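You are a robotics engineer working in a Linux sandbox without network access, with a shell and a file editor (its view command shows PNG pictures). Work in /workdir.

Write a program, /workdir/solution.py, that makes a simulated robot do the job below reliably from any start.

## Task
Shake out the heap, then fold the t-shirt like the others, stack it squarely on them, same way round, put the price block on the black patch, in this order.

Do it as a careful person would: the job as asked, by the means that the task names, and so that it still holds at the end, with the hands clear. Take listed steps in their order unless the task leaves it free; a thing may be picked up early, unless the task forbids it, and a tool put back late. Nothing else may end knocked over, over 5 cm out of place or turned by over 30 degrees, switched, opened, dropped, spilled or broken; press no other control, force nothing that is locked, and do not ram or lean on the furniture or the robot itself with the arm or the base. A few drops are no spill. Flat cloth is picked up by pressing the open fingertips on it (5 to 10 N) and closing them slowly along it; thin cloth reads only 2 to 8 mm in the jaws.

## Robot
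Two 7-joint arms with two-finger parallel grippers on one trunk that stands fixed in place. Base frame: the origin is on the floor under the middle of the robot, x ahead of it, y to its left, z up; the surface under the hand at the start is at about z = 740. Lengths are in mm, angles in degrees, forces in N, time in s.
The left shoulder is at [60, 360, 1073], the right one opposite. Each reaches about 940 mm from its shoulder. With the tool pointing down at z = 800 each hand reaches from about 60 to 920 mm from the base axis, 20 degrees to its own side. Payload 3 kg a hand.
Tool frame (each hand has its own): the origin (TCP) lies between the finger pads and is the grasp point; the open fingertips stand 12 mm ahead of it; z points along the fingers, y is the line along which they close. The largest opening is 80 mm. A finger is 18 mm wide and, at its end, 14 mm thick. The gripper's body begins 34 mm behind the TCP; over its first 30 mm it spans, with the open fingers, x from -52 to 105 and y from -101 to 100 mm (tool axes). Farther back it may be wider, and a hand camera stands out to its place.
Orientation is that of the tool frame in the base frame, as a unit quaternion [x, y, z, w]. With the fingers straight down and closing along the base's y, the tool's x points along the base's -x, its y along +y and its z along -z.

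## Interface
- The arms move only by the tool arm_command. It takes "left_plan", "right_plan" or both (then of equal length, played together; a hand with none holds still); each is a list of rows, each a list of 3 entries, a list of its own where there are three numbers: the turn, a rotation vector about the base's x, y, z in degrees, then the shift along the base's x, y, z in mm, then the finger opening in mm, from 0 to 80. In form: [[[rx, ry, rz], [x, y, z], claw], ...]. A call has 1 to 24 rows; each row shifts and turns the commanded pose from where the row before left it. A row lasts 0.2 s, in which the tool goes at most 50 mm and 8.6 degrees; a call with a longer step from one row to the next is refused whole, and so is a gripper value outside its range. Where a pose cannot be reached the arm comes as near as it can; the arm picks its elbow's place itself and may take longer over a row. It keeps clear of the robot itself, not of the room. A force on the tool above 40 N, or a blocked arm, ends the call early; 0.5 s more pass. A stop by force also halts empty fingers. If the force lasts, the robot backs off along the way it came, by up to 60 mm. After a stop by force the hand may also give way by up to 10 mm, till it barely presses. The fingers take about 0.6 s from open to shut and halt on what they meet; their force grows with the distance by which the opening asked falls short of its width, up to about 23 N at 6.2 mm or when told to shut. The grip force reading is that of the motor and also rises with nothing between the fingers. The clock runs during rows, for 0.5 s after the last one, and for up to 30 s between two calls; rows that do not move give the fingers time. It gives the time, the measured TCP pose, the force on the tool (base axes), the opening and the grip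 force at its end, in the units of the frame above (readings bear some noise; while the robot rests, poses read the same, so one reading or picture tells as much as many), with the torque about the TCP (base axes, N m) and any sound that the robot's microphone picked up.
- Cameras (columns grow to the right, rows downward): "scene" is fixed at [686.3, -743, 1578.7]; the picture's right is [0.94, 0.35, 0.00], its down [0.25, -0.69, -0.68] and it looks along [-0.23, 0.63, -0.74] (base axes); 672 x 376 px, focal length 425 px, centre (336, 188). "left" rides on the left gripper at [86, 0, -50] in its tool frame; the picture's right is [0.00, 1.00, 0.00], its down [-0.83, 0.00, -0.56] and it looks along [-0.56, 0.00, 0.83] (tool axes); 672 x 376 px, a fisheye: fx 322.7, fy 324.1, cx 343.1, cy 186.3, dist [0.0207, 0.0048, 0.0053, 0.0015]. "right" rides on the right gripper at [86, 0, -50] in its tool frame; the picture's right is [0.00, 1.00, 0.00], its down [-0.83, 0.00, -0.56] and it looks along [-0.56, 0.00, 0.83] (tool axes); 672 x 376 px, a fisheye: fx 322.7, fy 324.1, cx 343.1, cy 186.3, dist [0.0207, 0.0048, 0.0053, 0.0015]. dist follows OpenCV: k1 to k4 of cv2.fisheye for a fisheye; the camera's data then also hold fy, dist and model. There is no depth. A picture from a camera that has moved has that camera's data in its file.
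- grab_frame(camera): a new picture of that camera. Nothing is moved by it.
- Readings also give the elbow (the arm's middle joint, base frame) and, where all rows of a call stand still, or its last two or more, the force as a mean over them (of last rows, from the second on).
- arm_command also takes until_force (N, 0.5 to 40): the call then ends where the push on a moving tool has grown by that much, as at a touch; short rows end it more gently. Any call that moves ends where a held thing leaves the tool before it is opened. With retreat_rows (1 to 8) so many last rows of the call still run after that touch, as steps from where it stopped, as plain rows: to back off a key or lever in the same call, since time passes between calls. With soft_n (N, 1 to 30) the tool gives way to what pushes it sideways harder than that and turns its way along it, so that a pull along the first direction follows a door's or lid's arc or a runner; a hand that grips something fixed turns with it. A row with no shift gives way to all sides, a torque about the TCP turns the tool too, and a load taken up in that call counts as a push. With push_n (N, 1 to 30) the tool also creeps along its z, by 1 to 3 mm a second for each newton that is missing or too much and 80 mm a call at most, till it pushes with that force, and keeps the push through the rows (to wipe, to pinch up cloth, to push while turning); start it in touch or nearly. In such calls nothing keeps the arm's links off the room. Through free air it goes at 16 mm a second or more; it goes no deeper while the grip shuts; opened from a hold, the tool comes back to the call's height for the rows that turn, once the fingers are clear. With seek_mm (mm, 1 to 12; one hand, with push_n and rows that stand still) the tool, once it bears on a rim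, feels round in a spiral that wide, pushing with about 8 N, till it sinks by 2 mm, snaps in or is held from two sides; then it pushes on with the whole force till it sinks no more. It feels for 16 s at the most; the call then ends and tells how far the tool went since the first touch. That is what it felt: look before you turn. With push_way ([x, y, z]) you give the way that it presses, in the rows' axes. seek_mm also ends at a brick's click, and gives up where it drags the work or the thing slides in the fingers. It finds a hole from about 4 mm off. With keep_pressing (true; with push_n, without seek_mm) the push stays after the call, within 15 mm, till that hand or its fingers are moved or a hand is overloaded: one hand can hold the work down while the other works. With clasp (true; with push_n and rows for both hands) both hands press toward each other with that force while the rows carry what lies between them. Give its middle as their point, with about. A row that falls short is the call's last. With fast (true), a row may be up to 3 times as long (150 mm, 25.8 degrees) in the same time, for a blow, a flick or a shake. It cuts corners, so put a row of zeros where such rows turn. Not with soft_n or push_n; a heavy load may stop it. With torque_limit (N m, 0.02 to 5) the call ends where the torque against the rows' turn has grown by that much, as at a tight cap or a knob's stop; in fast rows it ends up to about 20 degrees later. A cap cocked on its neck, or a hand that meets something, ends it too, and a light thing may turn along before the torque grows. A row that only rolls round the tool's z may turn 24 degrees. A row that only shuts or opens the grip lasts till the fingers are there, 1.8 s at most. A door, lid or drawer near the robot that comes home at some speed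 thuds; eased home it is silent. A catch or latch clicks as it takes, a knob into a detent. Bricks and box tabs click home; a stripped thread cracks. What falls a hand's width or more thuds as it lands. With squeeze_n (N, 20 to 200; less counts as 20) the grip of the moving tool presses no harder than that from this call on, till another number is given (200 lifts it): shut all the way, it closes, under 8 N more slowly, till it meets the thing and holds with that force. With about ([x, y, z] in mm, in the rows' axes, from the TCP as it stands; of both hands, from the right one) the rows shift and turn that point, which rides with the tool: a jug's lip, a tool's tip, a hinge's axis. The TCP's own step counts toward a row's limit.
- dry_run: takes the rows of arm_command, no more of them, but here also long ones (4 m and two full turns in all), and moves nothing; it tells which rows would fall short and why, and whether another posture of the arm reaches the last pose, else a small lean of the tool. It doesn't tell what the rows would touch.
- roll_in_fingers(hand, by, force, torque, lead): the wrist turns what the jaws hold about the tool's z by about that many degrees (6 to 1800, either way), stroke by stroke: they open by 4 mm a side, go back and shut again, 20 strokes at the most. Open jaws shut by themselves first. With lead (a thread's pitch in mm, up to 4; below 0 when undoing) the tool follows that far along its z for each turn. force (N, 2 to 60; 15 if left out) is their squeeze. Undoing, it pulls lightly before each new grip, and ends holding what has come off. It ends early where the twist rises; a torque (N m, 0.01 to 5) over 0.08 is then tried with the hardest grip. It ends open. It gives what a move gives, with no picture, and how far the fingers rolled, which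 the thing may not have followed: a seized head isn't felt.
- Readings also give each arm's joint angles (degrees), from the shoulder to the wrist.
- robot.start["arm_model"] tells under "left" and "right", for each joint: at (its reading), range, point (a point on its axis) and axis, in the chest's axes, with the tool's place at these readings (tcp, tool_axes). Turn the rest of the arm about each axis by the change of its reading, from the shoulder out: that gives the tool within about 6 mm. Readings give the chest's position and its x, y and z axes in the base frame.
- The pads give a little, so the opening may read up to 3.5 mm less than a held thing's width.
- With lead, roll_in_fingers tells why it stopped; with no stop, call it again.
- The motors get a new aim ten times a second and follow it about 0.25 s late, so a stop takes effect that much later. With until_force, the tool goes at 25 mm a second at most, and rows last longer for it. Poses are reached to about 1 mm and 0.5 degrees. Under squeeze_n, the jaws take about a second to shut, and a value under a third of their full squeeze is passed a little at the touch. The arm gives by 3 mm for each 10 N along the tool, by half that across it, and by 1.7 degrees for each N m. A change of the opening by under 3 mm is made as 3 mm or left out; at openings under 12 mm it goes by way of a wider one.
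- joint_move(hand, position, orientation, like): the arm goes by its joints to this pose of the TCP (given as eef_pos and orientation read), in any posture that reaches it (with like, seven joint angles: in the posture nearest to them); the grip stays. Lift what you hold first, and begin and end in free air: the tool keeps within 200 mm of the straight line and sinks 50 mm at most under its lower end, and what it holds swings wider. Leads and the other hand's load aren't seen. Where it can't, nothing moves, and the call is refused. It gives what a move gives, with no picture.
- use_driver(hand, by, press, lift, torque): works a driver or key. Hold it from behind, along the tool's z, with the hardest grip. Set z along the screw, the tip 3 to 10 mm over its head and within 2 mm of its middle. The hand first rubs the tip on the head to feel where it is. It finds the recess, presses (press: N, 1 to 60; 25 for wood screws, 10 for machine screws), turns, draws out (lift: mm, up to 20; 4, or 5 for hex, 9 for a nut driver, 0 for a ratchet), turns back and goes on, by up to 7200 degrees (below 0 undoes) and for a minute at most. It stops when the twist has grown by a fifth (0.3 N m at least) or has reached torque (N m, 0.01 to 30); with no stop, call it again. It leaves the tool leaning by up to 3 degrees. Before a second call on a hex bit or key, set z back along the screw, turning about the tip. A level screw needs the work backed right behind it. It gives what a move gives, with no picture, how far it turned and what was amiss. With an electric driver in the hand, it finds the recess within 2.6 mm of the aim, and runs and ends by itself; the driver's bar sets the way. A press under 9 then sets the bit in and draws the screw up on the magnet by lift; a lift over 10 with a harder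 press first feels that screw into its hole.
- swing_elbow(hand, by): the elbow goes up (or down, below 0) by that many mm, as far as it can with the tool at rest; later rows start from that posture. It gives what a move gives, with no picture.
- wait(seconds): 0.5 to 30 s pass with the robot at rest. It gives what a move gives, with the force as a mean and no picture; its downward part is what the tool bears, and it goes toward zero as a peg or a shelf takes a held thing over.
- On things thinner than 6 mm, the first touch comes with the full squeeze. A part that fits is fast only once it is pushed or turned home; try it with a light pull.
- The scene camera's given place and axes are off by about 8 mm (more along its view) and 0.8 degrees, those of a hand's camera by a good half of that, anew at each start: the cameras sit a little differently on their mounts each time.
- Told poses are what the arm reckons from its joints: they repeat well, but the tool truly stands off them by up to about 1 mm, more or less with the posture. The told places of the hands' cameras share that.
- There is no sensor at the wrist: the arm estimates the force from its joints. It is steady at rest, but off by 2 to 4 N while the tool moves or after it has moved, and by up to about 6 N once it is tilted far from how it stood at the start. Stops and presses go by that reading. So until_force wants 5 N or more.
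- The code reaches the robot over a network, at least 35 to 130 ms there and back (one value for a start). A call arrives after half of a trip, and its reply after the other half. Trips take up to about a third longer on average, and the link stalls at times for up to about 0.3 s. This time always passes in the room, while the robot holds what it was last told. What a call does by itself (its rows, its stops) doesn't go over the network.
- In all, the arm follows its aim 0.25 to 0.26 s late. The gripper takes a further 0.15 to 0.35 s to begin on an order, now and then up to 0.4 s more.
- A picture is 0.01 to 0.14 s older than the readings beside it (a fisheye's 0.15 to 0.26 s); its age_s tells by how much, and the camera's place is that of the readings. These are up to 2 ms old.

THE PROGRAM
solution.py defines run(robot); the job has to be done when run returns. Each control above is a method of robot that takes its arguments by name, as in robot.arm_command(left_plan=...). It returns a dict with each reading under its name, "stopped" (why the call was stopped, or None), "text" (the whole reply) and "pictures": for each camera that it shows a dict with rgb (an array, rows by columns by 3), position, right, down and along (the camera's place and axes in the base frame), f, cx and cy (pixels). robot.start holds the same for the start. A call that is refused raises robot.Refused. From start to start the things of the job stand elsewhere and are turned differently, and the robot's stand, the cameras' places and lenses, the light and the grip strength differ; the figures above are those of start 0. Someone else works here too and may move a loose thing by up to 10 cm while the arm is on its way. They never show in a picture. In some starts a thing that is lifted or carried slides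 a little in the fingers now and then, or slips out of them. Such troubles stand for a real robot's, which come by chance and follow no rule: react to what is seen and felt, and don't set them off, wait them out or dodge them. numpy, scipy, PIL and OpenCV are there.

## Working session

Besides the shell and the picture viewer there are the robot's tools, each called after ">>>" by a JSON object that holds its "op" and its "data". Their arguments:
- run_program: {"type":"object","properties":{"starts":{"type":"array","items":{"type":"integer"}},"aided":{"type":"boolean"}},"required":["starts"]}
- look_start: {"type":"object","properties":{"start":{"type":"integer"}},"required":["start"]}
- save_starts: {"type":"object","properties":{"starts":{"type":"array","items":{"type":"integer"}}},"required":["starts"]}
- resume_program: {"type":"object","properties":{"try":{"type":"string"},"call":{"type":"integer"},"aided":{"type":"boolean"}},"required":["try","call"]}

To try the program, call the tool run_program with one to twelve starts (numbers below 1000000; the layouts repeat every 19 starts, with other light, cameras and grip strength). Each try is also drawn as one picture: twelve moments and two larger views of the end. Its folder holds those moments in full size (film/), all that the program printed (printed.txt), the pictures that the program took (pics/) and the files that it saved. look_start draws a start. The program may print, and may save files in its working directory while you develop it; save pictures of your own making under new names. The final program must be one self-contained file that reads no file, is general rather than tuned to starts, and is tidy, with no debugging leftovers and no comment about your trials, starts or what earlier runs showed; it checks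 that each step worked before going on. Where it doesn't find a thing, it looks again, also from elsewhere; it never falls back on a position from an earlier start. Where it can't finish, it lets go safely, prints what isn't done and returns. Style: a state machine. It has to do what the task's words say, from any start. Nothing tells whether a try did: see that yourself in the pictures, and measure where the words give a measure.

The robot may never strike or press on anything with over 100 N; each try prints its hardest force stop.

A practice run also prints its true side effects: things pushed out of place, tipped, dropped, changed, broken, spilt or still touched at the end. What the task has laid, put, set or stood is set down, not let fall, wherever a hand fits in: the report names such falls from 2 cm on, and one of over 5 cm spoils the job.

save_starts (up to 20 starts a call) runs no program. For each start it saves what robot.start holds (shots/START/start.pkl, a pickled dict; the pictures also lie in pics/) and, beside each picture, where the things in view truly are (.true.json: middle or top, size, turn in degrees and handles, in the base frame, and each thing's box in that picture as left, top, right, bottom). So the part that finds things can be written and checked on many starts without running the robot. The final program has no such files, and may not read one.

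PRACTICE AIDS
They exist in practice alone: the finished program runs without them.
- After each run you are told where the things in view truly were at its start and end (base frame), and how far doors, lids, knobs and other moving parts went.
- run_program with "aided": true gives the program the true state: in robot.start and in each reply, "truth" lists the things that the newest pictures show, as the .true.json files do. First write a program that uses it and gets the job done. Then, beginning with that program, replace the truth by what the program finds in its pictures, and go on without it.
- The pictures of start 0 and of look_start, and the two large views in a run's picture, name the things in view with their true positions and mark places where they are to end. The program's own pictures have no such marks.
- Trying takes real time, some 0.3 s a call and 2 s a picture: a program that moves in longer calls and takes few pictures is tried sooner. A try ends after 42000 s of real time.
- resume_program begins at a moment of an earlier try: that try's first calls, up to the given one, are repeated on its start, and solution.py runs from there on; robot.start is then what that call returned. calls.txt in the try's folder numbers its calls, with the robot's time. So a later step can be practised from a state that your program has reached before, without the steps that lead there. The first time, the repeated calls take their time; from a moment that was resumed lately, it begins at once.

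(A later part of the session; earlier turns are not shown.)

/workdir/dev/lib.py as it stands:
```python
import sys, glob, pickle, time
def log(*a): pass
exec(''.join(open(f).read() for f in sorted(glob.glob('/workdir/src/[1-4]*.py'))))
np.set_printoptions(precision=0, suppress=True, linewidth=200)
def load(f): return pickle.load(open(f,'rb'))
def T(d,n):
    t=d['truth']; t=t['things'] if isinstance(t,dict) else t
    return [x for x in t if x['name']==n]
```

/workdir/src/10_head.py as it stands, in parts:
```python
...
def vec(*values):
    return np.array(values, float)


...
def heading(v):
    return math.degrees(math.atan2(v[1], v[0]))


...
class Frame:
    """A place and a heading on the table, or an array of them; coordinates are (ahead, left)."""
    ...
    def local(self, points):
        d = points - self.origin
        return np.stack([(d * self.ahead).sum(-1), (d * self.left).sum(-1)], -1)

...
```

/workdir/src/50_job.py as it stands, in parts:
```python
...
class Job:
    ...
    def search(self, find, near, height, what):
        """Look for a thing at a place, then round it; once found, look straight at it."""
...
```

```bash
cd /workdir && python3 - <<'EOF'
exec(open('/workdir/dev/lib.py').read())
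import re, json
for d in sorted(glob.glob('/workdir/runs/048*')):
    L=open(d+'/log.txt').read(); L=L[L.rfind('== stack'):]
    m=re.search(r'PILE \[ *(-?\d+)\. +(-?\d+)\.\] (\S+)',L); P=Frame(vec(m[1],m[2]),float(m[3]))
    pics=re.findall(r'pic (\S+stack) (\S+)',L); tr=[T(load(f'{d}/v_{t}.pkl'),'green t-shirt')[0] for t,c in pics[1:6]]
    h=re.findall(r'stack/pinch_far_edge/pinch \|l \[(-?\d+),(-?\d+),(\d+)\].*w(\S+) q.*\|r \[(-?\d+),(-?\d+),(\d+)\].*w(\S+) q',L)[1]; w=h[3],h[7]; h=vec(*h).reshape(2,4)[:,:2]; H=Frame(h.mean(0),heading(h[0]-h[1])-90)
    n=lambda t,F: F.local(np.array(t['neck'][:2])).round().astype(int).tolist()
    cs=lambda t: sorted(P.local(np.array(t['corners'])[:,:2]).round().astype(int).tolist())[:2]
    print(d[-3:],'w',*w,'table',n(tr[0],H),'hang',n(tr[2],P),int(tr[2]['neck'][2]),'laid',n(tr[3],P),cs(tr[3]),'free',n(tr[4],P),cs(tr[4]),*re.findall(r'q\[(?:-?\d+,){5}(-?\d+)',re.findall(r'.*\] stack \|.*',L)[-1]))
EOF
```

```text
112 w 7.2 7.8 table [-165, 5] hang [132, 2] 830 laid [95, 11] [[-77, -88], [-72, 90]] free [96, 11] [[-96, -84], [-92, 86]] 20 26
113 w 39.5 40.1 table [-155, -21] hang [128, -3] 829 laid [93, 3] [[-71, 82], [-70, -92]] free [93, 3] [[-98, 70], [-92, -86]] 9 22
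114 w 7.1 7.1 table [-169, -1] hang [148, 0] 826 laid [93, 1] [[-76, 93], [-75, -95]] free [84, -4] [[-102, -86], [-102, 90]] 28 8
115 w 6.8 6.5 table [-169, 8] hang [132, 11] 829 laid [89, 16] [[-76, 87], [-74, -91]] free [88, 18] [[-97, -80], [-97, 82]] 12 22
116 w 7.6 6.8 table [-163, 5] hang [131, 10] 833 laid [92, 5] [[-71, -95], [-69, 91]] free [92, 5] [[-91, -90], [-90, 84]] 34 14
117 w 5.5 5.9 table [-167, -2] hang [140, -7] 830 laid [93, 2] [[-75, -100], [-73, 91]] free [94, 1] [[-97, 77], [-92, -98]] 14 27
118 w 7.0 6.6 table [-176, -2] hang [140, -5] 821 laid [103, -1] [[-81, 97], [-80, -90]] free [100, -6] [[-97, -85], [-93, 92]] 17 26
119 w 5.6 6.7 table [-168, 6] hang [131, 7] 824 laid [92, 12] [[-77, 93], [-76, -103]] free [95, 13] [[-100, 83], [-99, -94]] 17 25
120 w 6.2 8.2 table [-164, -6] hang [153, -10] 831 laid [92, -17] [[-75, -92], [-71, 92]] free [89, -22] [[-99, -88], [-88, 86]] 22 6
121 w 7.6 6.9 table [-165, -1] hang [138, -1] 830 laid [90, 7] [[-76, -97], [-76, 94]] free [89, 7] [[-97, -88], [-94, 87]] 27 4
122 w 6.5 5.9 table [-170, -1] hang [147, -7] 826 laid [93, -14] [[-78, -85], [-75, 92]] free [94, -11] [[-96, 83], [-95, -79]] 18 23
123 w 5.5 5.5 table [-176, 1] hang [148, -2] 820 laid [99, -3] [[-80, 91], [-79, -97]] free [94, -3] [[-97, -95], [-97, 84]] 13 26
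```

```bash
cd /workdir && wc -l src/* && cat dev/b.sh && cat /tmp/stop.py && cat dev/full.py
```

```text
  142 src/10_head.py
  326 src/20_vision.py
  120 src/30_plan.py
  153 src/40_arms.py
  638 src/50_job.py
 1379 total
#!/bin/bash
cd /workdir
if [ "$1" = final ]; then cat src/*.py > solution.py; else cat src/*.py dev/hook.py "$@" > solution.py; fi
python3 -m py_compile solution.py
def variant(robot):
    global FORCE
    FORCE = round(robot.start['right_eef_pos'][0]) in (452, 637)
    log('VARIANT', int(FORCE))

_KEYS = 'board work shirt pile'.split()
def _save(job, name):
    d = {k: getattr(job, k) for k in _KEYS}; d.update(home=job.layout.home, block=job.layout.block)
    d = {k: (v.origin, v.angle) if isinstance(v, Frame) else v for k, v in d.items()}
    d.update(edges=job.layout.edges, yaws={h: job.arms.aim[h].yaw for h in HANDS}, done=job.done, mount=job.arms.mount_errors, calibrated=job.calibrated)
    pickle.dump(d, open(name, 'wb'))
STOP = globals().get('STOP') or ''
def _wrap(name):
    f = getattr(Job, name)
    def g(self):
        log(f'== {name} (after call {self.arms.robot.k})')
        if self.layout and name.startswith(('check', 'fetch', 'stack', 'return', 'place')): _save(self, f'job_{self.arms.robot.k:03d}_{name}.pkl')
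        if name in STOP.split(): return None
        try: return f(self)
        except Trouble as t: log('TROUBLE', t); raise
    g.__name__ = name; setattr(Job, name, g)
for _n in 'survey check_spread calibrate draw_out shake_out check_sides fold_corner fold_sleeve check_strip fold_half check_packet fetch_board stack find_packet check_stack take_off tuck_in return_board place_block check_block'.split():
    if hasattr(Job, _n): _wrap(_n)
_go = Arms.go
def _checked_go(self, **kw):
    lay = Spy.job.layout
    if lay:
        worst = min([lay.headroom(wrist_of(aim[h].position, aim[h].lean)) for _, aim in self.steps for h in HANDS] or [0])
        if worst < -5: log('SHELF', round(worst))
    return _go(self, **kw)
Arms.go = _checked_go
def main(robot):
    job = Spy.job = Job(robot); R = globals().get('RESUME')
    if 'RESUMES' in globals():
        best = min(RESUMES, key=lambda r: math.dist(r[0], robot.start['right_eef_pos'])); R = best[1:3]; log('FROM', best[3])
    if 'variant' in globals(): variant(robot)
    if R:
        d = pickle.loads(bytes.fromhex(R[1])); F = lambda k: d[k] and Frame(*d[k])
        job.board, job.work, job.shirt, job.pile = F('board'), F('work'), F('shirt'), F('pile'); job.layout = Layout(d['edges'], F('home'), F('block')); job.done = d.get('done', 0); job.arms.mount_errors = d.get('mount', job.arms.mount_errors); job.calibrated = d.get('calibrated', True)
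        job.arms.aim = {h: Pose(yaw=d['yaws'][h], opening=max(30, min(80, robot.start[h + '_width']))) for h in HANDS}; job.arms.take(robot.start); job.cloth = True
    job.run(getattr(job, R[0] if R else 'survey'))
```

```bash
cd /workdir && cat src/50_job.py
```

```text
# ---------------------------------------------------------------- the job

STEPS = ('shake out the heap', 'fold the t-shirt', 'stack it on the pile', 'put the price block on the patch')
MOST_VISITS = 24
MOST_FOLDINGS = 4
# The path of a fold, as (share of the way, share of the height).
ARC = ((.12, .48), (.3, .84), (.5, 1), (.7, .85), (.88, .5), (1, 0))
# How far the shirt hangs from two corners, and how far ahead of its middle these are laid.
BY_THE_CUFFS, BY_THE_HEM = (300, -125), (370, 182)
SLEEVE_FOLD = 94
SLEEVE_SHIFT = 21
HEM_TARGET = (182, 28)
HEM_COMB = 18
LAY_END = 20
SPLAY = {LEFT: 12, RIGHT: 7}       # hands that work side by side lean away from each other


class Job:
    """A state machine: each state looks, acts, and returns the state that comes next."""

    def __init__(self, robot):
        self.arms = Arms(robot)
        self.layout = None      # the table, the board's home and the block
        self.board = None       # where the board stands now
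        self.work = None        # where the shirt is spread
        self.picture = None     # the last look
        self.cloth = None       # the shirt as last seen
        self.shirt = None       # its middle, heading away from the collar
        self.grabs = {}         # for each hand, the corner that it takes next
        self.hanging = None     # how far the shirt hangs from these corners
        self.side = 1           # the side of the shirt that is turned in next
        self.misses = []        # corners that were reached for and not lifted
        self.pile = None
        self.bare_pile = None   # the pile as it looked without the shirt
        self.calibrated = False
        self.foldings = self.tucks = self.slides = 0
        self.done = 0           # how many of the STEPS are done
        self.given_up = False
        self.visits = Counter()
        self.after_trouble = {self.calibrate: self.check_spread, self.draw_out: self.check_spread, self.shake_out: self.check_spread,
                              self.fold_corner: self.check_sides, self.fold_sleeve: self.check_sides, self.fold_half: self.check_sides,
                              self.stack: self.find_packet}

    def run(self, state):
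        while state:
            self.visits[state] += 1
            if self.visits[state] <= MOST_VISITS:
                state = self.attempt(state)
            elif self.layout and not self.given_up:
                self.given_up, state = True, self.return_board
            else:
                break
        self.attempt(self.park)
        if self.layout and not self.board_is_home(40):
            print('Not done: slide the board back to its place')
        print('\n'.join('Not done: ' + step for step in STEPS[self.done:]) or 'Done')

    def attempt(self, state):
        try:
            return state()
        except (Trouble, self.arms.robot.Refused) as trouble:
            print(f'{state.__name__}: {trouble}')
            self.let_go()
            return self.after_trouble.get(state, state)

    def let_go(self):
        """Bring down what the hands hold, open them and lift them clear."""
        arms = self.arms
        holding = [hand for hand in HANDS if arms.reading[hand + '_gripper_force'] > 8]

        def carry_back():
            middle = np.mean([arms.position(hand) for hand in holding], axis=0)
            if middle[2] > 880:
                arms.shift(holding, at(self.work.origin, min(middle[2], 1050)) - middle)
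                arms.to({hand: Pose(at(arms.position(hand), 850), lean=UPRIGHT) for hand in holding}).go()

        def set_down():
            arms.to({hand: Pose(at(arms.position(hand), 762)) for hand in holding}, 4).go(until_force=8)
        steps = [carry_back, set_down, lambda: arms.grip(holding, 70).go()] if holding else []
        for step in steps + [lambda: arms.rise(HANDS, 880).go()]:
            arms.forget()
            with suppress(Trouble, arms.robot.Refused):
                step()
        arms.forget()

    # -------- looking

    def resting(self, hand):
        """A pose out of the way of the other hand."""
        angle = SIDE[hand] * np.clip(5 + SIDE[hand] * self.work.origin[1] / 9, 0, 35) if self.work else 0
        return Pose(at(SHOULDER[hand][:2] + way(angle) * 550, 940), angle, UPRIGHT, 80)

    def bring(self, hand, pose):
        """Gather the moves that take a hand to a pose in free air, and the other one out of its way."""
        return self.arms.rise(HANDS, 880).to({hand: pose, OTHER[hand]: self.resting(OTHER[hand])})

    def look(self, target, height, hand=None, turn=0):
        hand = hand or nearer_hand(target)
        self.bring(hand, looking(hand, target, height, self.layout, turn)).go()
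        self.arms.straighten()
        self.picture = self.arms.picture(hand)
        return self.picture

    def cloth_in(self, picture, near, z=TABLE_Z + 4):
        """The shirt in a picture, as against the pile."""
        view, camera = TopView(picture, near, z), picture.position
        at_pile_height = camera[:2] + (view.xy - camera[:2]) * (camera[2] - PILE_Z + 12) / (camera[2] - z)
        return Cloth(view, self.board.moved(PILE_ON_BOARD).distance(FOLDED, at_pile_height) > 25)

    def see_cloth(self, height, z=TABLE_Z + 4, hand=None):
        """Look at the shirt; if it is missing or cut off, look again from elsewhere."""
        near, places = self.shirt.origin, [self.work.point(*offset) for offset in ((0, 0), (0, 250), (0, -250), (200, 0))]
        for attempt in range(5):
            try:
                self.cloth = self.cloth_in(self.look(near, min(height + 50 * attempt, 580), hand), near, z)
            except Trouble:
                near, hand = places[attempt % 4], None
                continue
            near = self.cloth.centre
            if self.cloth.whole or attempt > 2:
                return self.cloth
        raise Trouble('the shirt is not to be seen')

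    def search(self, find, near, height, what):
        """Look for a thing at a place, then round it; once found, look straight at it."""
        for offset in ((0, 0), (120, 0), (0, 150), (0, -100), (200, 250)):
            place = near + offset
            found = find(self.look(place, height + (100 if any(offset) else 0), RIGHT), place)
            if found and (any(offset) or norm(found.origin - place) > 60):
                found = find(self.look(found.origin, height, RIGHT), found.origin)
            if found:
                return found
        raise Trouble(f'the {what} is not to be seen')

    def see_board(self):
        """Find the board, and note where the block stands if it shows as well."""
        self.board = self.search(find_board, self.board.point(40), 380, 'board')
        if self.layout:
            self.layout.block = find_block(self.picture, self.layout.block.origin, 150) or self.layout.block
        return self.board

    def see_block(self):
        self.layout.block = self.search(self.block_in, self.layout.block.origin, 280, 'price block')
        return self.layout.block

    def block_in(self, picture, near):
        return find_block_on_board(picture, self.board) or find_block(picture, near)

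    def see_packet(self):
        """The length and width of the folded shirt, or None if it is not folded neatly."""
        cloth = self.see_cloth(350, TABLE_Z + 16, RIGHT)
        self.shirt, length, width = bounding_frame(cloth.points, self.shirt.angle)
        slack = 0 if self.foldings < MOST_FOLDINGS else 25
        log('PACKET', self.shirt.origin, round(self.shirt.angle), round(length), round(width), 'fill', round(cloth.area / length / width, 2))
        if abs(length - 200) < 25 + slack and abs(width - 183) < 24 + slack and cloth.area > (length - 16 - slack) * (width - 16):
            return length, width
        return None

    def see_pile(self, z):
        centre = self.board.point(PILE_ON_BOARD)
        view = TopView(self.look(centre, 380, RIGHT), centre, z, 220)
        return Cloth(view, self.board.distance(BOARD, view.xy) < 45)

    # -------- handling cloth

    def pinch(self, goals, z=752):
        """Press open fingertips on the cloth and shut them. goals are poses with level positions."""
        arms, low = self.arms, {}
        for hand, goal in goals.items():
            lean = reaching(hand, at(goal.position, z), goal.lean)
            drop = abs(lean @ way(goal.yaw + 90)) * (goal.opening / 2 + 6) + abs(lean @ way(goal.yaw)) * 6
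            low[hand] = Pose(at(goal.position, z + math.radians(drop)), goal.yaw, lean, goal.opening)
        arms.to({hand: lifted(pose, 110) for hand, pose in low.items()}).go()
        if not self.cloth.still_shows(arms.picture(hand), goal.position):
            raise Trouble('the shirt has moved')
        for above, pace in ((55, 45), (18, 12), (0, 5)):
            arms.to({hand: lifted(pose, above) for hand, pose in low.items()}, pace)
        arms.grip(goals, 0).go()
        self.check_hold(goals)

    def check_hold(self, hands):
        if any(self.arms.width(hand) < .8 for hand in hands):
            raise Trouble('the cloth is not in the fingers')

    def corner_pose(self, corner, near_yaw):
        """The pose for pinching a corner of the cloth."""
        inward = self.cloth.inward(corner)
        return Pose(corner + 10 * inward, jaw_yaw(inward, near_yaw), 3 * inward, 36)

    def pinch_edge(self, hand, point, inward):
        """Pinch the cloth with one hand, the jaws closing along inward."""
        goal = Pose(point, jaw_yaw(inward, bearing(hand, point) - 20 * SIDE[hand]), 3 * inward, 36)
        self.bring(hand, goal._replace(position=at(point, 900)))
        self.pinch({hand: goal})

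    def pinch_far_edge(self, frame, z, opening, splay, least_half):
        """Pinch the far edge of folded cloth near both its ends. Returns a frame between the hands, and half their distance."""
        ahead, left = frame.local(self.cloth.points).T
        end = left[ahead > ahead.max() - 50]
        middle, half = (end.max() + end.min()) / 2, max(np.ptp(end) / 2 - 14, least_half)
        goals = {}
        for hand, side in SIDE.items():
            across = middle + side * half
            edge = ahead[np.abs(left - across) < 12].max(initial=ahead.max() - 40)
            goals[hand] = Pose(frame.point(edge - 12, across), frame.angle - 90 * side,
                               -4 * frame.ahead - splay[hand] * side * frame.left, opening)
        self.arms.rise(HANDS, 900).to({hand: goal._replace(position=at(goal.position + 70 * SIDE[hand] * frame.left, 930))
                                       for hand, goal in goals.items()})
        self.pinch(goals, z)
        return Frame((goals[LEFT].position + goals[RIGHT].position) / 2, frame.angle), half

    def turn_over(self, targets, z, rise, comb):
        """Carry pinched cloth in an arc to level targets, tilting the fingers with it, and let it go there."""
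        arms = self.arms
        starts = {hand: arms.aim[hand] for hand in targets}
        onward = {hand: unit(targets[hand] - starts[hand].position[:2]) for hand in targets}
        for share, height in ARC:
            arms.to({hand: Pose(start.position + share * (at(targets[hand], z) - start.position)
                                + (0, 0, height * rise * norm(targets[hand] - start.position[:2]) / 2),
                                lean=start.lean - onward[hand] * share * (18 + start.lean @ onward[hand]))
                     for hand, start in starts.items()}, 35)
        arms.go()
        self.check_hold(targets)
        self.release({hand: at(comb * direction, 0) for hand, direction in onward.items()})

    def release(self, strokes, opening=20):
        """Open the fingers and stroke the pinched edge flat with them."""
        self.arms.grip(strokes, opening)
        goals = {}
        for hand, stroke in strokes.items():
            onward, lean = unit(stroke[:2]), self.arms.aim[hand].lean
            goals[hand] = Pose(self.arms.position(hand) + stroke, lean=lean - onward * (lean @ onward))
        self.arms.to(goals, 14).shift(strokes, vec(0, 0, 70)).go()

    # -------- moving the board

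    def board_is_home(self, within):
        board, home = self.board, self.layout.home
        return norm(board.point(BOARD_MIDDLE) - home.point(BOARD_MIDDLE)) < within and abs(wrap(board.angle - home.angle)) < within / 2

    def slide_board(self, goal, left_is_free):
        """Push the board by an edge where the right hand can get behind it, or else drag it."""
        board, turn = self.board, wrap(goal.angle - self.board.angle)
        ahead, left = Frame(board.point(BOARD_MIDDLE), board.angle + turn / 2).local(goal.point(BOARD_MIDDLE))
        side, pushing = np.sign(left), None
        if ahead > 2 * abs(left):
            def pushing(frame, clear):
                return upright_on(frame, BOARD[0] - 11 - clear, 0, TABLE_Z + 17)
        elif abs(left) > abs(ahead) and pushable(board) and pushable(goal) and (left > 0 or left_is_free):
            place = BOARD_MIDDLE + np.clip((400 * turn - side * BOARD[2] * ahead) / left, -60, 60)    # turns it as wanted

            def pushing(frame, clear):
                return Pose(at(frame.point(place, -side * (BOARD[2] + 11 + clear)), TABLE_Z + 17),
                            frame.angle - 90 * side, 18 * side * frame.left, 80)
        poses = between(board, goal)
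        path = pushing and [pushing(board, 20)] + [pushing(poses[i], 0) for i in range(len(poses.angle))] + [pushing(goal, 20)]
        log('SLIDE', board.origin, round(board.angle), '->', goal.origin, round(goal.angle), 'push' if path else 'drag')
        self.slides += 1
        if path and all(gap(Frame(pose.position[:2], pose.yaw), OPEN_FINGERS, self.layout.block, BLOCK) > 12 for pose in path):
            self.push_board(path)
        else:
            self.drag_board(goal, 15 if ahead > abs(left) else 21, -8 * side)
        self.board = goal

    def push_board(self, path):
        arms = self.arms
        self.bring(RIGHT, lifted(path[0], 140))
        arms.to({RIGHT: lifted(path[0], 60)}).to({RIGHT: lifted(path[0], 18)}).to({RIGHT: path[0]}, 5).to({RIGHT: path[1]}, 7)
        for pose in path[2:]:
            arms.to({RIGHT: pose}, 15)
        arms.to({RIGHT: lifted(path[-1], 125)}).go()

    def drag_board(self, goal, force, aside):
        """Press both fingertips on the black patch and draw the board along."""
        arms = self.arms
        start, end = (upright_on(frame, PRESS_ON_BOARD, aside, BOARD_Z + 10)._replace(opening=66) for frame in (self.board, goal))
        self.bring(RIGHT, lifted(start, 135))
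        arms.to({RIGHT: lifted(start, 55)}).to({RIGHT: lifted(start, 22)}).to({RIGHT: lifted(start, 7)}, 5).to({RIGHT: start}, 2).go()
        arms.grip([RIGHT], 66).grip([RIGHT], 66).grip([RIGHT], 66).go(push_n=15)
        if arms.position(RIGHT)[2] < start.position[2] - 8:
            raise Trouble('the fingers do not bear on the board')
        arms.to({RIGHT: lifted(end, arms.position(RIGHT)[2] - start.position[2])}, 22).go(push_n=force)
< truncated lines 284-374 >
...have one hand draw it out by the cuff on the other hand's side."""
        cuffs = {hand: self.cloth.tip(-SIDE[hand] * hem.left - .4 * hem.ahead) for hand in HANDS}
        hand = min(HANDS, key=lambda hand: span(hand, cuffs[hand]))
        self.grabs = {hand: cuffs[hand]}
        return self.draw_out if self.fresh_grabs() else self.take_one()

    def draw_out(self):
        """Draw the shirt out by one corner, take its far end with the other hand, and shake it."""
        arms, work, [(hand, corner)] = self.arms, self.work, self.grabs.items()
        other, side = OTHER[hand], SIDE[hand]
        self.misses.append(corner)
        inward = self.cloth.inward(corner)
        self.pinch_edge(hand, corner + 10 * inward, inward)
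        arms.to({hand: Pose(at(corner * .8 + work.point(20, -130 * side) * .2, 980), lean=UPRIGHT)})
        free = self.layout.in_the_open(work.moved(20, -125 * side), 25)
        for point, z in ((free.point(0, 25 * side), 1080), (free.point(0, 25 * side), 1230), (free.point(0, -25 * side), 1190),
                         (work.point(20, -70 * side), 1080), (work.point(20, 210 * side), 830), (work.point(20, 270 * side), 790)):
            arms.to({hand: Pose(at(point, z), work.angle - 50 * side, UPRIGHT)})
        arms.to({other: looking(other, work.point(20, -130 * side), 350, self.layout)}).go()
        self.shirt = work
        self.check_hold([hand])
        self.cloth = self.cloth_in(arms.picture(other), work.origin)
        tip = self.cloth.tip(-work.left * side)
        if not 260 < norm(tip - arms.position(hand)[:2]) < 500:
            raise Trouble('the shirt is not drawn out')
        self.pinch({other: self.corner_pose(tip, work.angle + 45 * side)})
        return self.shake_and_lay(BY_THE_CUFFS)

    def shake_out(self):
        """Take the shirt by two corners and shake it."""
        work = self.work
        goals = {hand: self.corner_pose(corner, work.angle - 30 * SIDE[hand]) for hand, corner in self.grabs.items()}
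        self.misses += self.grabs.values()
        self.arms.to({hand: goal._replace(position=at(goal.position + SIDE[hand] * 50 * work.left, 950)) for hand, goal in goals.items()})
        self.pinch(goals)
        return self.shake_and_lay(self.hanging)

    def shake_and_lay(self, hanging):
        """Stretch the cloth between the hands, shake it, and lay it by drawing it over the table."""
        arms, work, (length, end) = self.arms, self.work, hanging
        across = (arms.position(LEFT) - arms.position(RIGHT))[:2]
        turn, half, onward = wrap(work.angle + 90 - heading(across)), norm(across) / 2, np.sign(end)
        yaws = {hand: work.angle + side * np.clip(side * (arms.aim[hand].yaw + turn - work.angle), -90, 45) for hand, side in SIDE.items()}

        def both(frame, z):
            return {hand: Pose(at(frame.point(0, side * half), z), yaws[hand], UPRIGHT) for hand, side in SIDE.items()}
        top, free = TABLE_Z + length + 12, self.layout.in_the_open(work, half)
        self.shirt, self.misses = work, []
        arms.rise(HANDS, 900).to(both(free, 1060)).to(both(free, top + 50)).go()
        self.check_hold(HANDS)
        for _ in range(2):
            arms.to(both(free, top + 120), 140).grip(HANDS, 0).to(both(free, top + 40), 140).grip(HANDS, 0)
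        arms.go(fast=True)
        self.check_hold(HANDS)
        for back, z in ((length + 35, top + 10), (length - 15, top - 80), (70, 800), (0, 768)):
            arms.to(both(work.moved(end - onward * back), z))
        arms.go()
        self.release({hand: at(12 * onward * work.ahead, 7) for hand in HANDS}, 40)
        return self.check_spread

    # -------- states: folding

    def check_sides(self):
        cloth = self.see_cloth(470, TABLE_Z + 6)
        moved = norm(cloth.fit_collar(self.shirt).origin - self.shirt.origin)
        log('SIDES', self.shirt.local(cloth.fit_collar(self.shirt).origin), [(a, *[int(x) for x in cloth.sides(self.shirt, a)]) for a in range(-150, 200, 55)])
        return self.next_fold() if moved < 45 and self.tucks < 9 else self.check_spread

    def next_fold(self):
        """Choose what still has to be turned in: first the corners of the hem, then the sleeves."""
        self.tucks += 1
        ahead, left = self.shirt.local(self.cloth.points).T
        for state, part, widest in ((self.fold_corner, ahead > ahead.max() - 40, 112), (self.fold_sleeve, ahead < 15, 128)):
            for side in (1, -1):
                if (side * left[part]).max() > widest:
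                    self.side = side
                    return state
        return self.check_strip

    def fold_corner(self):
        """Turn a corner of the hem over the back. Only its very edge is taken, or the cloth would pleat."""
        shirt, side = self.shirt, self.side
        points = shirt.local(self.cloth.points) * (1, side)
        far, wide = points[norm(points - points[np.argmax(points.sum(1))]) < 25].max(0)
        point = shirt.point(far - 11, side * (wide - 6))
        hand = nearer_hand(point)
        self.pinch_edge(hand, point, -side * shirt.left)
        self.turn_over({hand: shirt.point(HEM_TARGET[0], side * HEM_TARGET[1])}, 764, .75, HEM_COMB)
        return self.check_sides

    def fold_sleeve(self):
        """Turn a sleeve over the back, which takes the side of the shirt along."""
        cloth, side = self.cloth, self.side
        shirt, hand = cloth.fit_collar(self.shirt), LEFT if side > 0 else RIGHT
        ahead, left = shirt.local(cloth.points).T
        tip = cloth.points[np.argmax(np.where(ahead < 15, side * left - .3 * ahead, -1e3))]
        self.pinch_edge(hand, tip + 10 * cloth.inward(tip), -side * shirt.left)
        ahead, left = shirt.local(self.arms.position(hand)[:2])
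        self.turn_over({hand: shirt.point(ahead - SLEEVE_SHIFT, 2 * SLEEVE_FOLD * side - left)}, 767, .9, 28)
        return self.check_sides

    def check_strip(self):
        """Go on if the sides lie straight and as wide as the pile, with the collar in the middle."""
        cloth = self.cloth
        self.shirt, width = cloth.fit_strip(self.shirt)
        ahead, left = self.shirt.local(cloth.points).T
        collar_aside = abs(self.shirt.local(cloth.fit_collar(self.shirt).origin)[1])
        hem_width = np.ptp(cloth.sides(self.shirt, ahead.max() - 30))
        log('STRAIGHT', self.shirt.origin, round(self.shirt.angle, 1), round(width), [(a, *[int(x) for x in cloth.sides(self.shirt, a)]) for a in range(-150, 200, 55)], round(ahead.max()), 'collar', round(collar_aside), 'hem', round(hem_width))
        if 156 < width < 194 and 140 < ahead.max() < 225 and np.abs(left).max() < 110 and collar_aside < 16 and hem_width > 110:
            return self.fold_half
        return self.check_spread

    def fold_half(self):
        """Bring the hem up to the collar."""
        shirt = self.shirt
        _, half = self.pinch_far_edge(shirt, 753, 36, {LEFT: 15, RIGHT: 15}, 56)
        self.turn_over({hand: shirt.point(-149, side * half) for hand, side in SIDE.items()}, 772, .85, 28)
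        self.shirt = shirt.moved(-95)
        return self.check_packet

    def check_packet(self):
        if not self.see_packet():
            return self.check_spread if self.board_is_home(30) else self.take_off
        self.done, self.slides = 2, 0
        if not self.visits[self.fetch_board]:
            self.layout.home = self.see_board()
        self.see_block()
        return self.fetch_board

    # -------- states: stacking

    def fetch_board(self):
        """Slide the board, stop by stop, to where both hands reach the pile."""
        self.see_board()
        margin = self.layout.stacking_margin(self.board, self.shirt)
        log('BOARD', self.board.origin, round(self.board.angle, 1), round(margin), round(gap(self.board, BOARD, self.shirt, FOLDED)), round(gap(self.board, BOARD, self.layout.block, BLOCK)))
        if margin > 3 - 3 * self.slides:
            return self.stack
        self.slide_board(self.layout.toward_stand(self.board, self.shirt), False)
        return self.fetch_board

    def stack(self):
        """Lift the folded shirt by its fold with both hands, and draw it onto the pile from beyond."""
        arms = self.arms
        self.bare_pile = self.see_pile(PILE_Z - 12)
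        pile = self.pile = bounding_frame(self.bare_pile.points, self.board.angle)[0]
        log('PILE', self.pile.origin, round(self.pile.angle, 1))
        size = self.see_packet()
        if not size:
            return self.take_off
        fold, half = self.pinch_far_edge(self.shirt, 755, 40, {**SPLAY, RIGHT: 0}, 75)      # the pile is on the right

        def both(frame, ahead, z, tilt=0):
            tilt = np.clip((span(RIGHT, frame.point(ahead, -half)) - 370) / 10, 0, tilt)    # keeps the right wrist bent
            return {hand: Pose(at(frame.point(ahead, side * (half + 2)), z), frame.angle - 90 * side,
                               frame.ahead * tilt - SPLAY[hand] * side * frame.left)
                    for hand, side in SIDE.items()}
        for back, z in ((20, 830), (60, 895), (120, 945), (150, 1020)):
            arms.to(both(fold, -back, z), 30)
        beyond = 120 + min(0, *(910 - span(hand, pile.point(120, side * half)) for hand, side in SIDE.items()))
        arms.to(both(pile, 40, 1025, 15), 30).to(both(pile, beyond, 1015, 30), 20).go()
        self.check_hold(HANDS)
        arms.robot.grab_frame(camera='scene')
        for ahead, z, tilt in ((beyond, 965, 30), (60, 918, 25), (0, 872, 19), (-55, 832, 14), (LAY_END - size[0] / 2, 814, 12)):
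            arms.to(both(pile, ahead, z, tilt), 20)
        arms.go()
        arms.robot.grab_frame(camera='scene')
        self.release({hand: at(-15 * pile.ahead, 8) for hand in HANDS})
        return self.check_stack

    def find_packet(self):
        """Stacking broke off: go on from where the shirt lies now."""
        if self.bare_pile and not self.see_pile(PILE_Z - 12).prints_alike(self.bare_pile):
            return self.check_stack
        return self.check_packet

    def check_stack(self):
        """Go on if nothing overhangs the pile and the print lies where it does on the others."""
        cloth, pile = self.see_pile(PILE_Z + 12), self.pile
        overhang = (np.abs(pile.local(cloth.points)) - FOLDED[1:]).max()
        print_at = pile.local(cloth.view.xy[cloth.print].mean(0)) if cloth.print_area > 1200 else vec(999, 999)
        log('STACK', pile.local(cloth.points).min(0), pile.local(cloth.points).max(0), 'print', cloth.print_area, print_at)
        if FORCE and not self.visits[self.take_off] or overhang > 24 or abs(print_at[0] + 52) > 28 or abs(print_at[1]) > 25:
            return self.take_off
        self.done, self.slides = 3, 0
        return self.return_board

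    def take_off(self):
        """Carry a badly laid shirt back to the work place, to begin again."""
        arms, work = self.arms, self.work
        point = self.see_board().point(PILE_ON_BOARD)
        with suppress(Trouble):
            between_them = (point + work.origin) / 2
            cloth = self.cloth_in(self.look(between_them, 520, RIGHT), between_them)
            point = cloth.view.xy[np.unravel_index(np.argmax(ndi.distance_transform_edt(cloth.mask)), cloth.mask.shape)]
        self.done, self.slides, self.shirt = 0, 0, work
        self.bring(RIGHT, Pose(at(point, 890), bearing(RIGHT, point) + 90, UPRIGHT, 56)).go()
        arms.to({RIGHT: Pose(at(point, 752))}, 4).go(until_force=8)
        arms.grip([RIGHT], 36).grip([RIGHT], 18).grip([RIGHT], 0).go(push_n=8)
        arms.to({RIGHT: Pose(at(point, 1060))}).go()
        self.check_hold([RIGHT])
        arms.to({RIGHT: Pose(at(work.point(20), 1060))}).to({RIGHT: Pose(at(work.point(20), 830))}).grip([RIGHT], 60).go()
        return self.return_board

    def return_board(self):
        self.see_board()
        log('HOME', self.layout.home.local(self.board.point(BOARD_MIDDLE)) - (120, 0), round(self.board.angle - self.layout.home.angle, 1))
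        if not self.board_is_home(min(20 + 2 * self.slides, 36)):
            self.slide_board(self.layout.route(self.board, self.layout.home, None)[0], True)
            return self.return_board
        return None if self.given_up else self.place_block if self.done == 3 else self.check_spread

    # -------- states: the price block

    def place_block(self):
        """Take the block, by its ends if the stack leaves room for that, and carry it low onto the patch."""
        arms, board, block = self.arms, self.board, self.see_block()
        spot, pile = board.moved(-3), board.moved(PILE_ON_BOARD)
        grips = [(jaw_yaw(block.ahead, board.angle), 2 * BLOCK[1]), (jaw_yaw(block.left, board.angle), 2 * BLOCK[2])]
        yaw, width = max(grips, key=lambda grip: min(gap(Frame(block.origin, grip[0]), GRIPPER, pile, FOLDED), 15))
        tilt = max(norm(reaching(RIGHT, at(point, 765), UPRIGHT)) for point in (block.origin, spot.origin))
        off_board = board.distance(BOARD, block.origin)
        foot = BOARD_Z if off_board < 0 else TABLE_Z
        hold = 29 if 0 <= off_board < 65 else 20        # beside the board, the fingertips stay above it

        def check_held():
            if abs(arms.width(RIGHT) + 1 - width) > 5:
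                raise Trouble('the price block is not in the fingers')
        arms.to({RIGHT: Pose(at(block.origin, 890), yaw, -tilt * way(yaw), 80)}).go()
        if not price_shows(arms.picture(RIGHT), block.origin, foot + BLOCK_HEIGHT):
            raise Trouble('the price block has moved')
        arms.to({RIGHT: Pose(at(block.origin, foot + 70))}).go()
        arms.to({RIGHT: Pose(at(block.origin, foot + hold))}, 5).go(until_force=10)
        if arms.position(RIGHT)[2] > foot + hold + 4:
            raise Trouble('something is in the way of the fingers')
        arms.grip([RIGHT], width - 10).go()
        check_held()
        ahead, left = spot.local(block.origin)
        for point in (block.origin, spot.point(min(ahead, 0), left)):
            arms.to({RIGHT: Pose(at(point, BOARD_Z + hold + 10))}, 12)
        arms.to({RIGHT: Pose(at(spot.origin, BOARD_Z + hold + 10), board.angle, -tilt * board.ahead)}, 25).go()
        check_held()
        arms.shift([RIGHT], vec(0, 0, -14), 3).go(until_force=6)
        arms.grip([RIGHT], 72).shift([RIGHT], vec(0, 0, 90), 30).go()
        self.layout.block = spot
        return self.check_block

    def check_block(self):
        block = self.see_block()
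        self.board = find_board(self.picture, self.board.origin) or self.board
        log('BLOCK', self.board.local(block.origin), round(wrap(block.angle - self.board.angle, 180)))
        if max(self.board.distance(PATCH, corner) for corner in block.corners(BLOCK)) > 3:
            return self.place_block
        self.done = 4
        self.look(self.board.point(150), 300, RIGHT)
        return None

    def park(self):
        self.arms.rise(HANDS, 880).to({hand: self.resting(hand) for hand in HANDS}).go()


def run(robot):
    job = Job(robot)
    job.run(job.survey)
```

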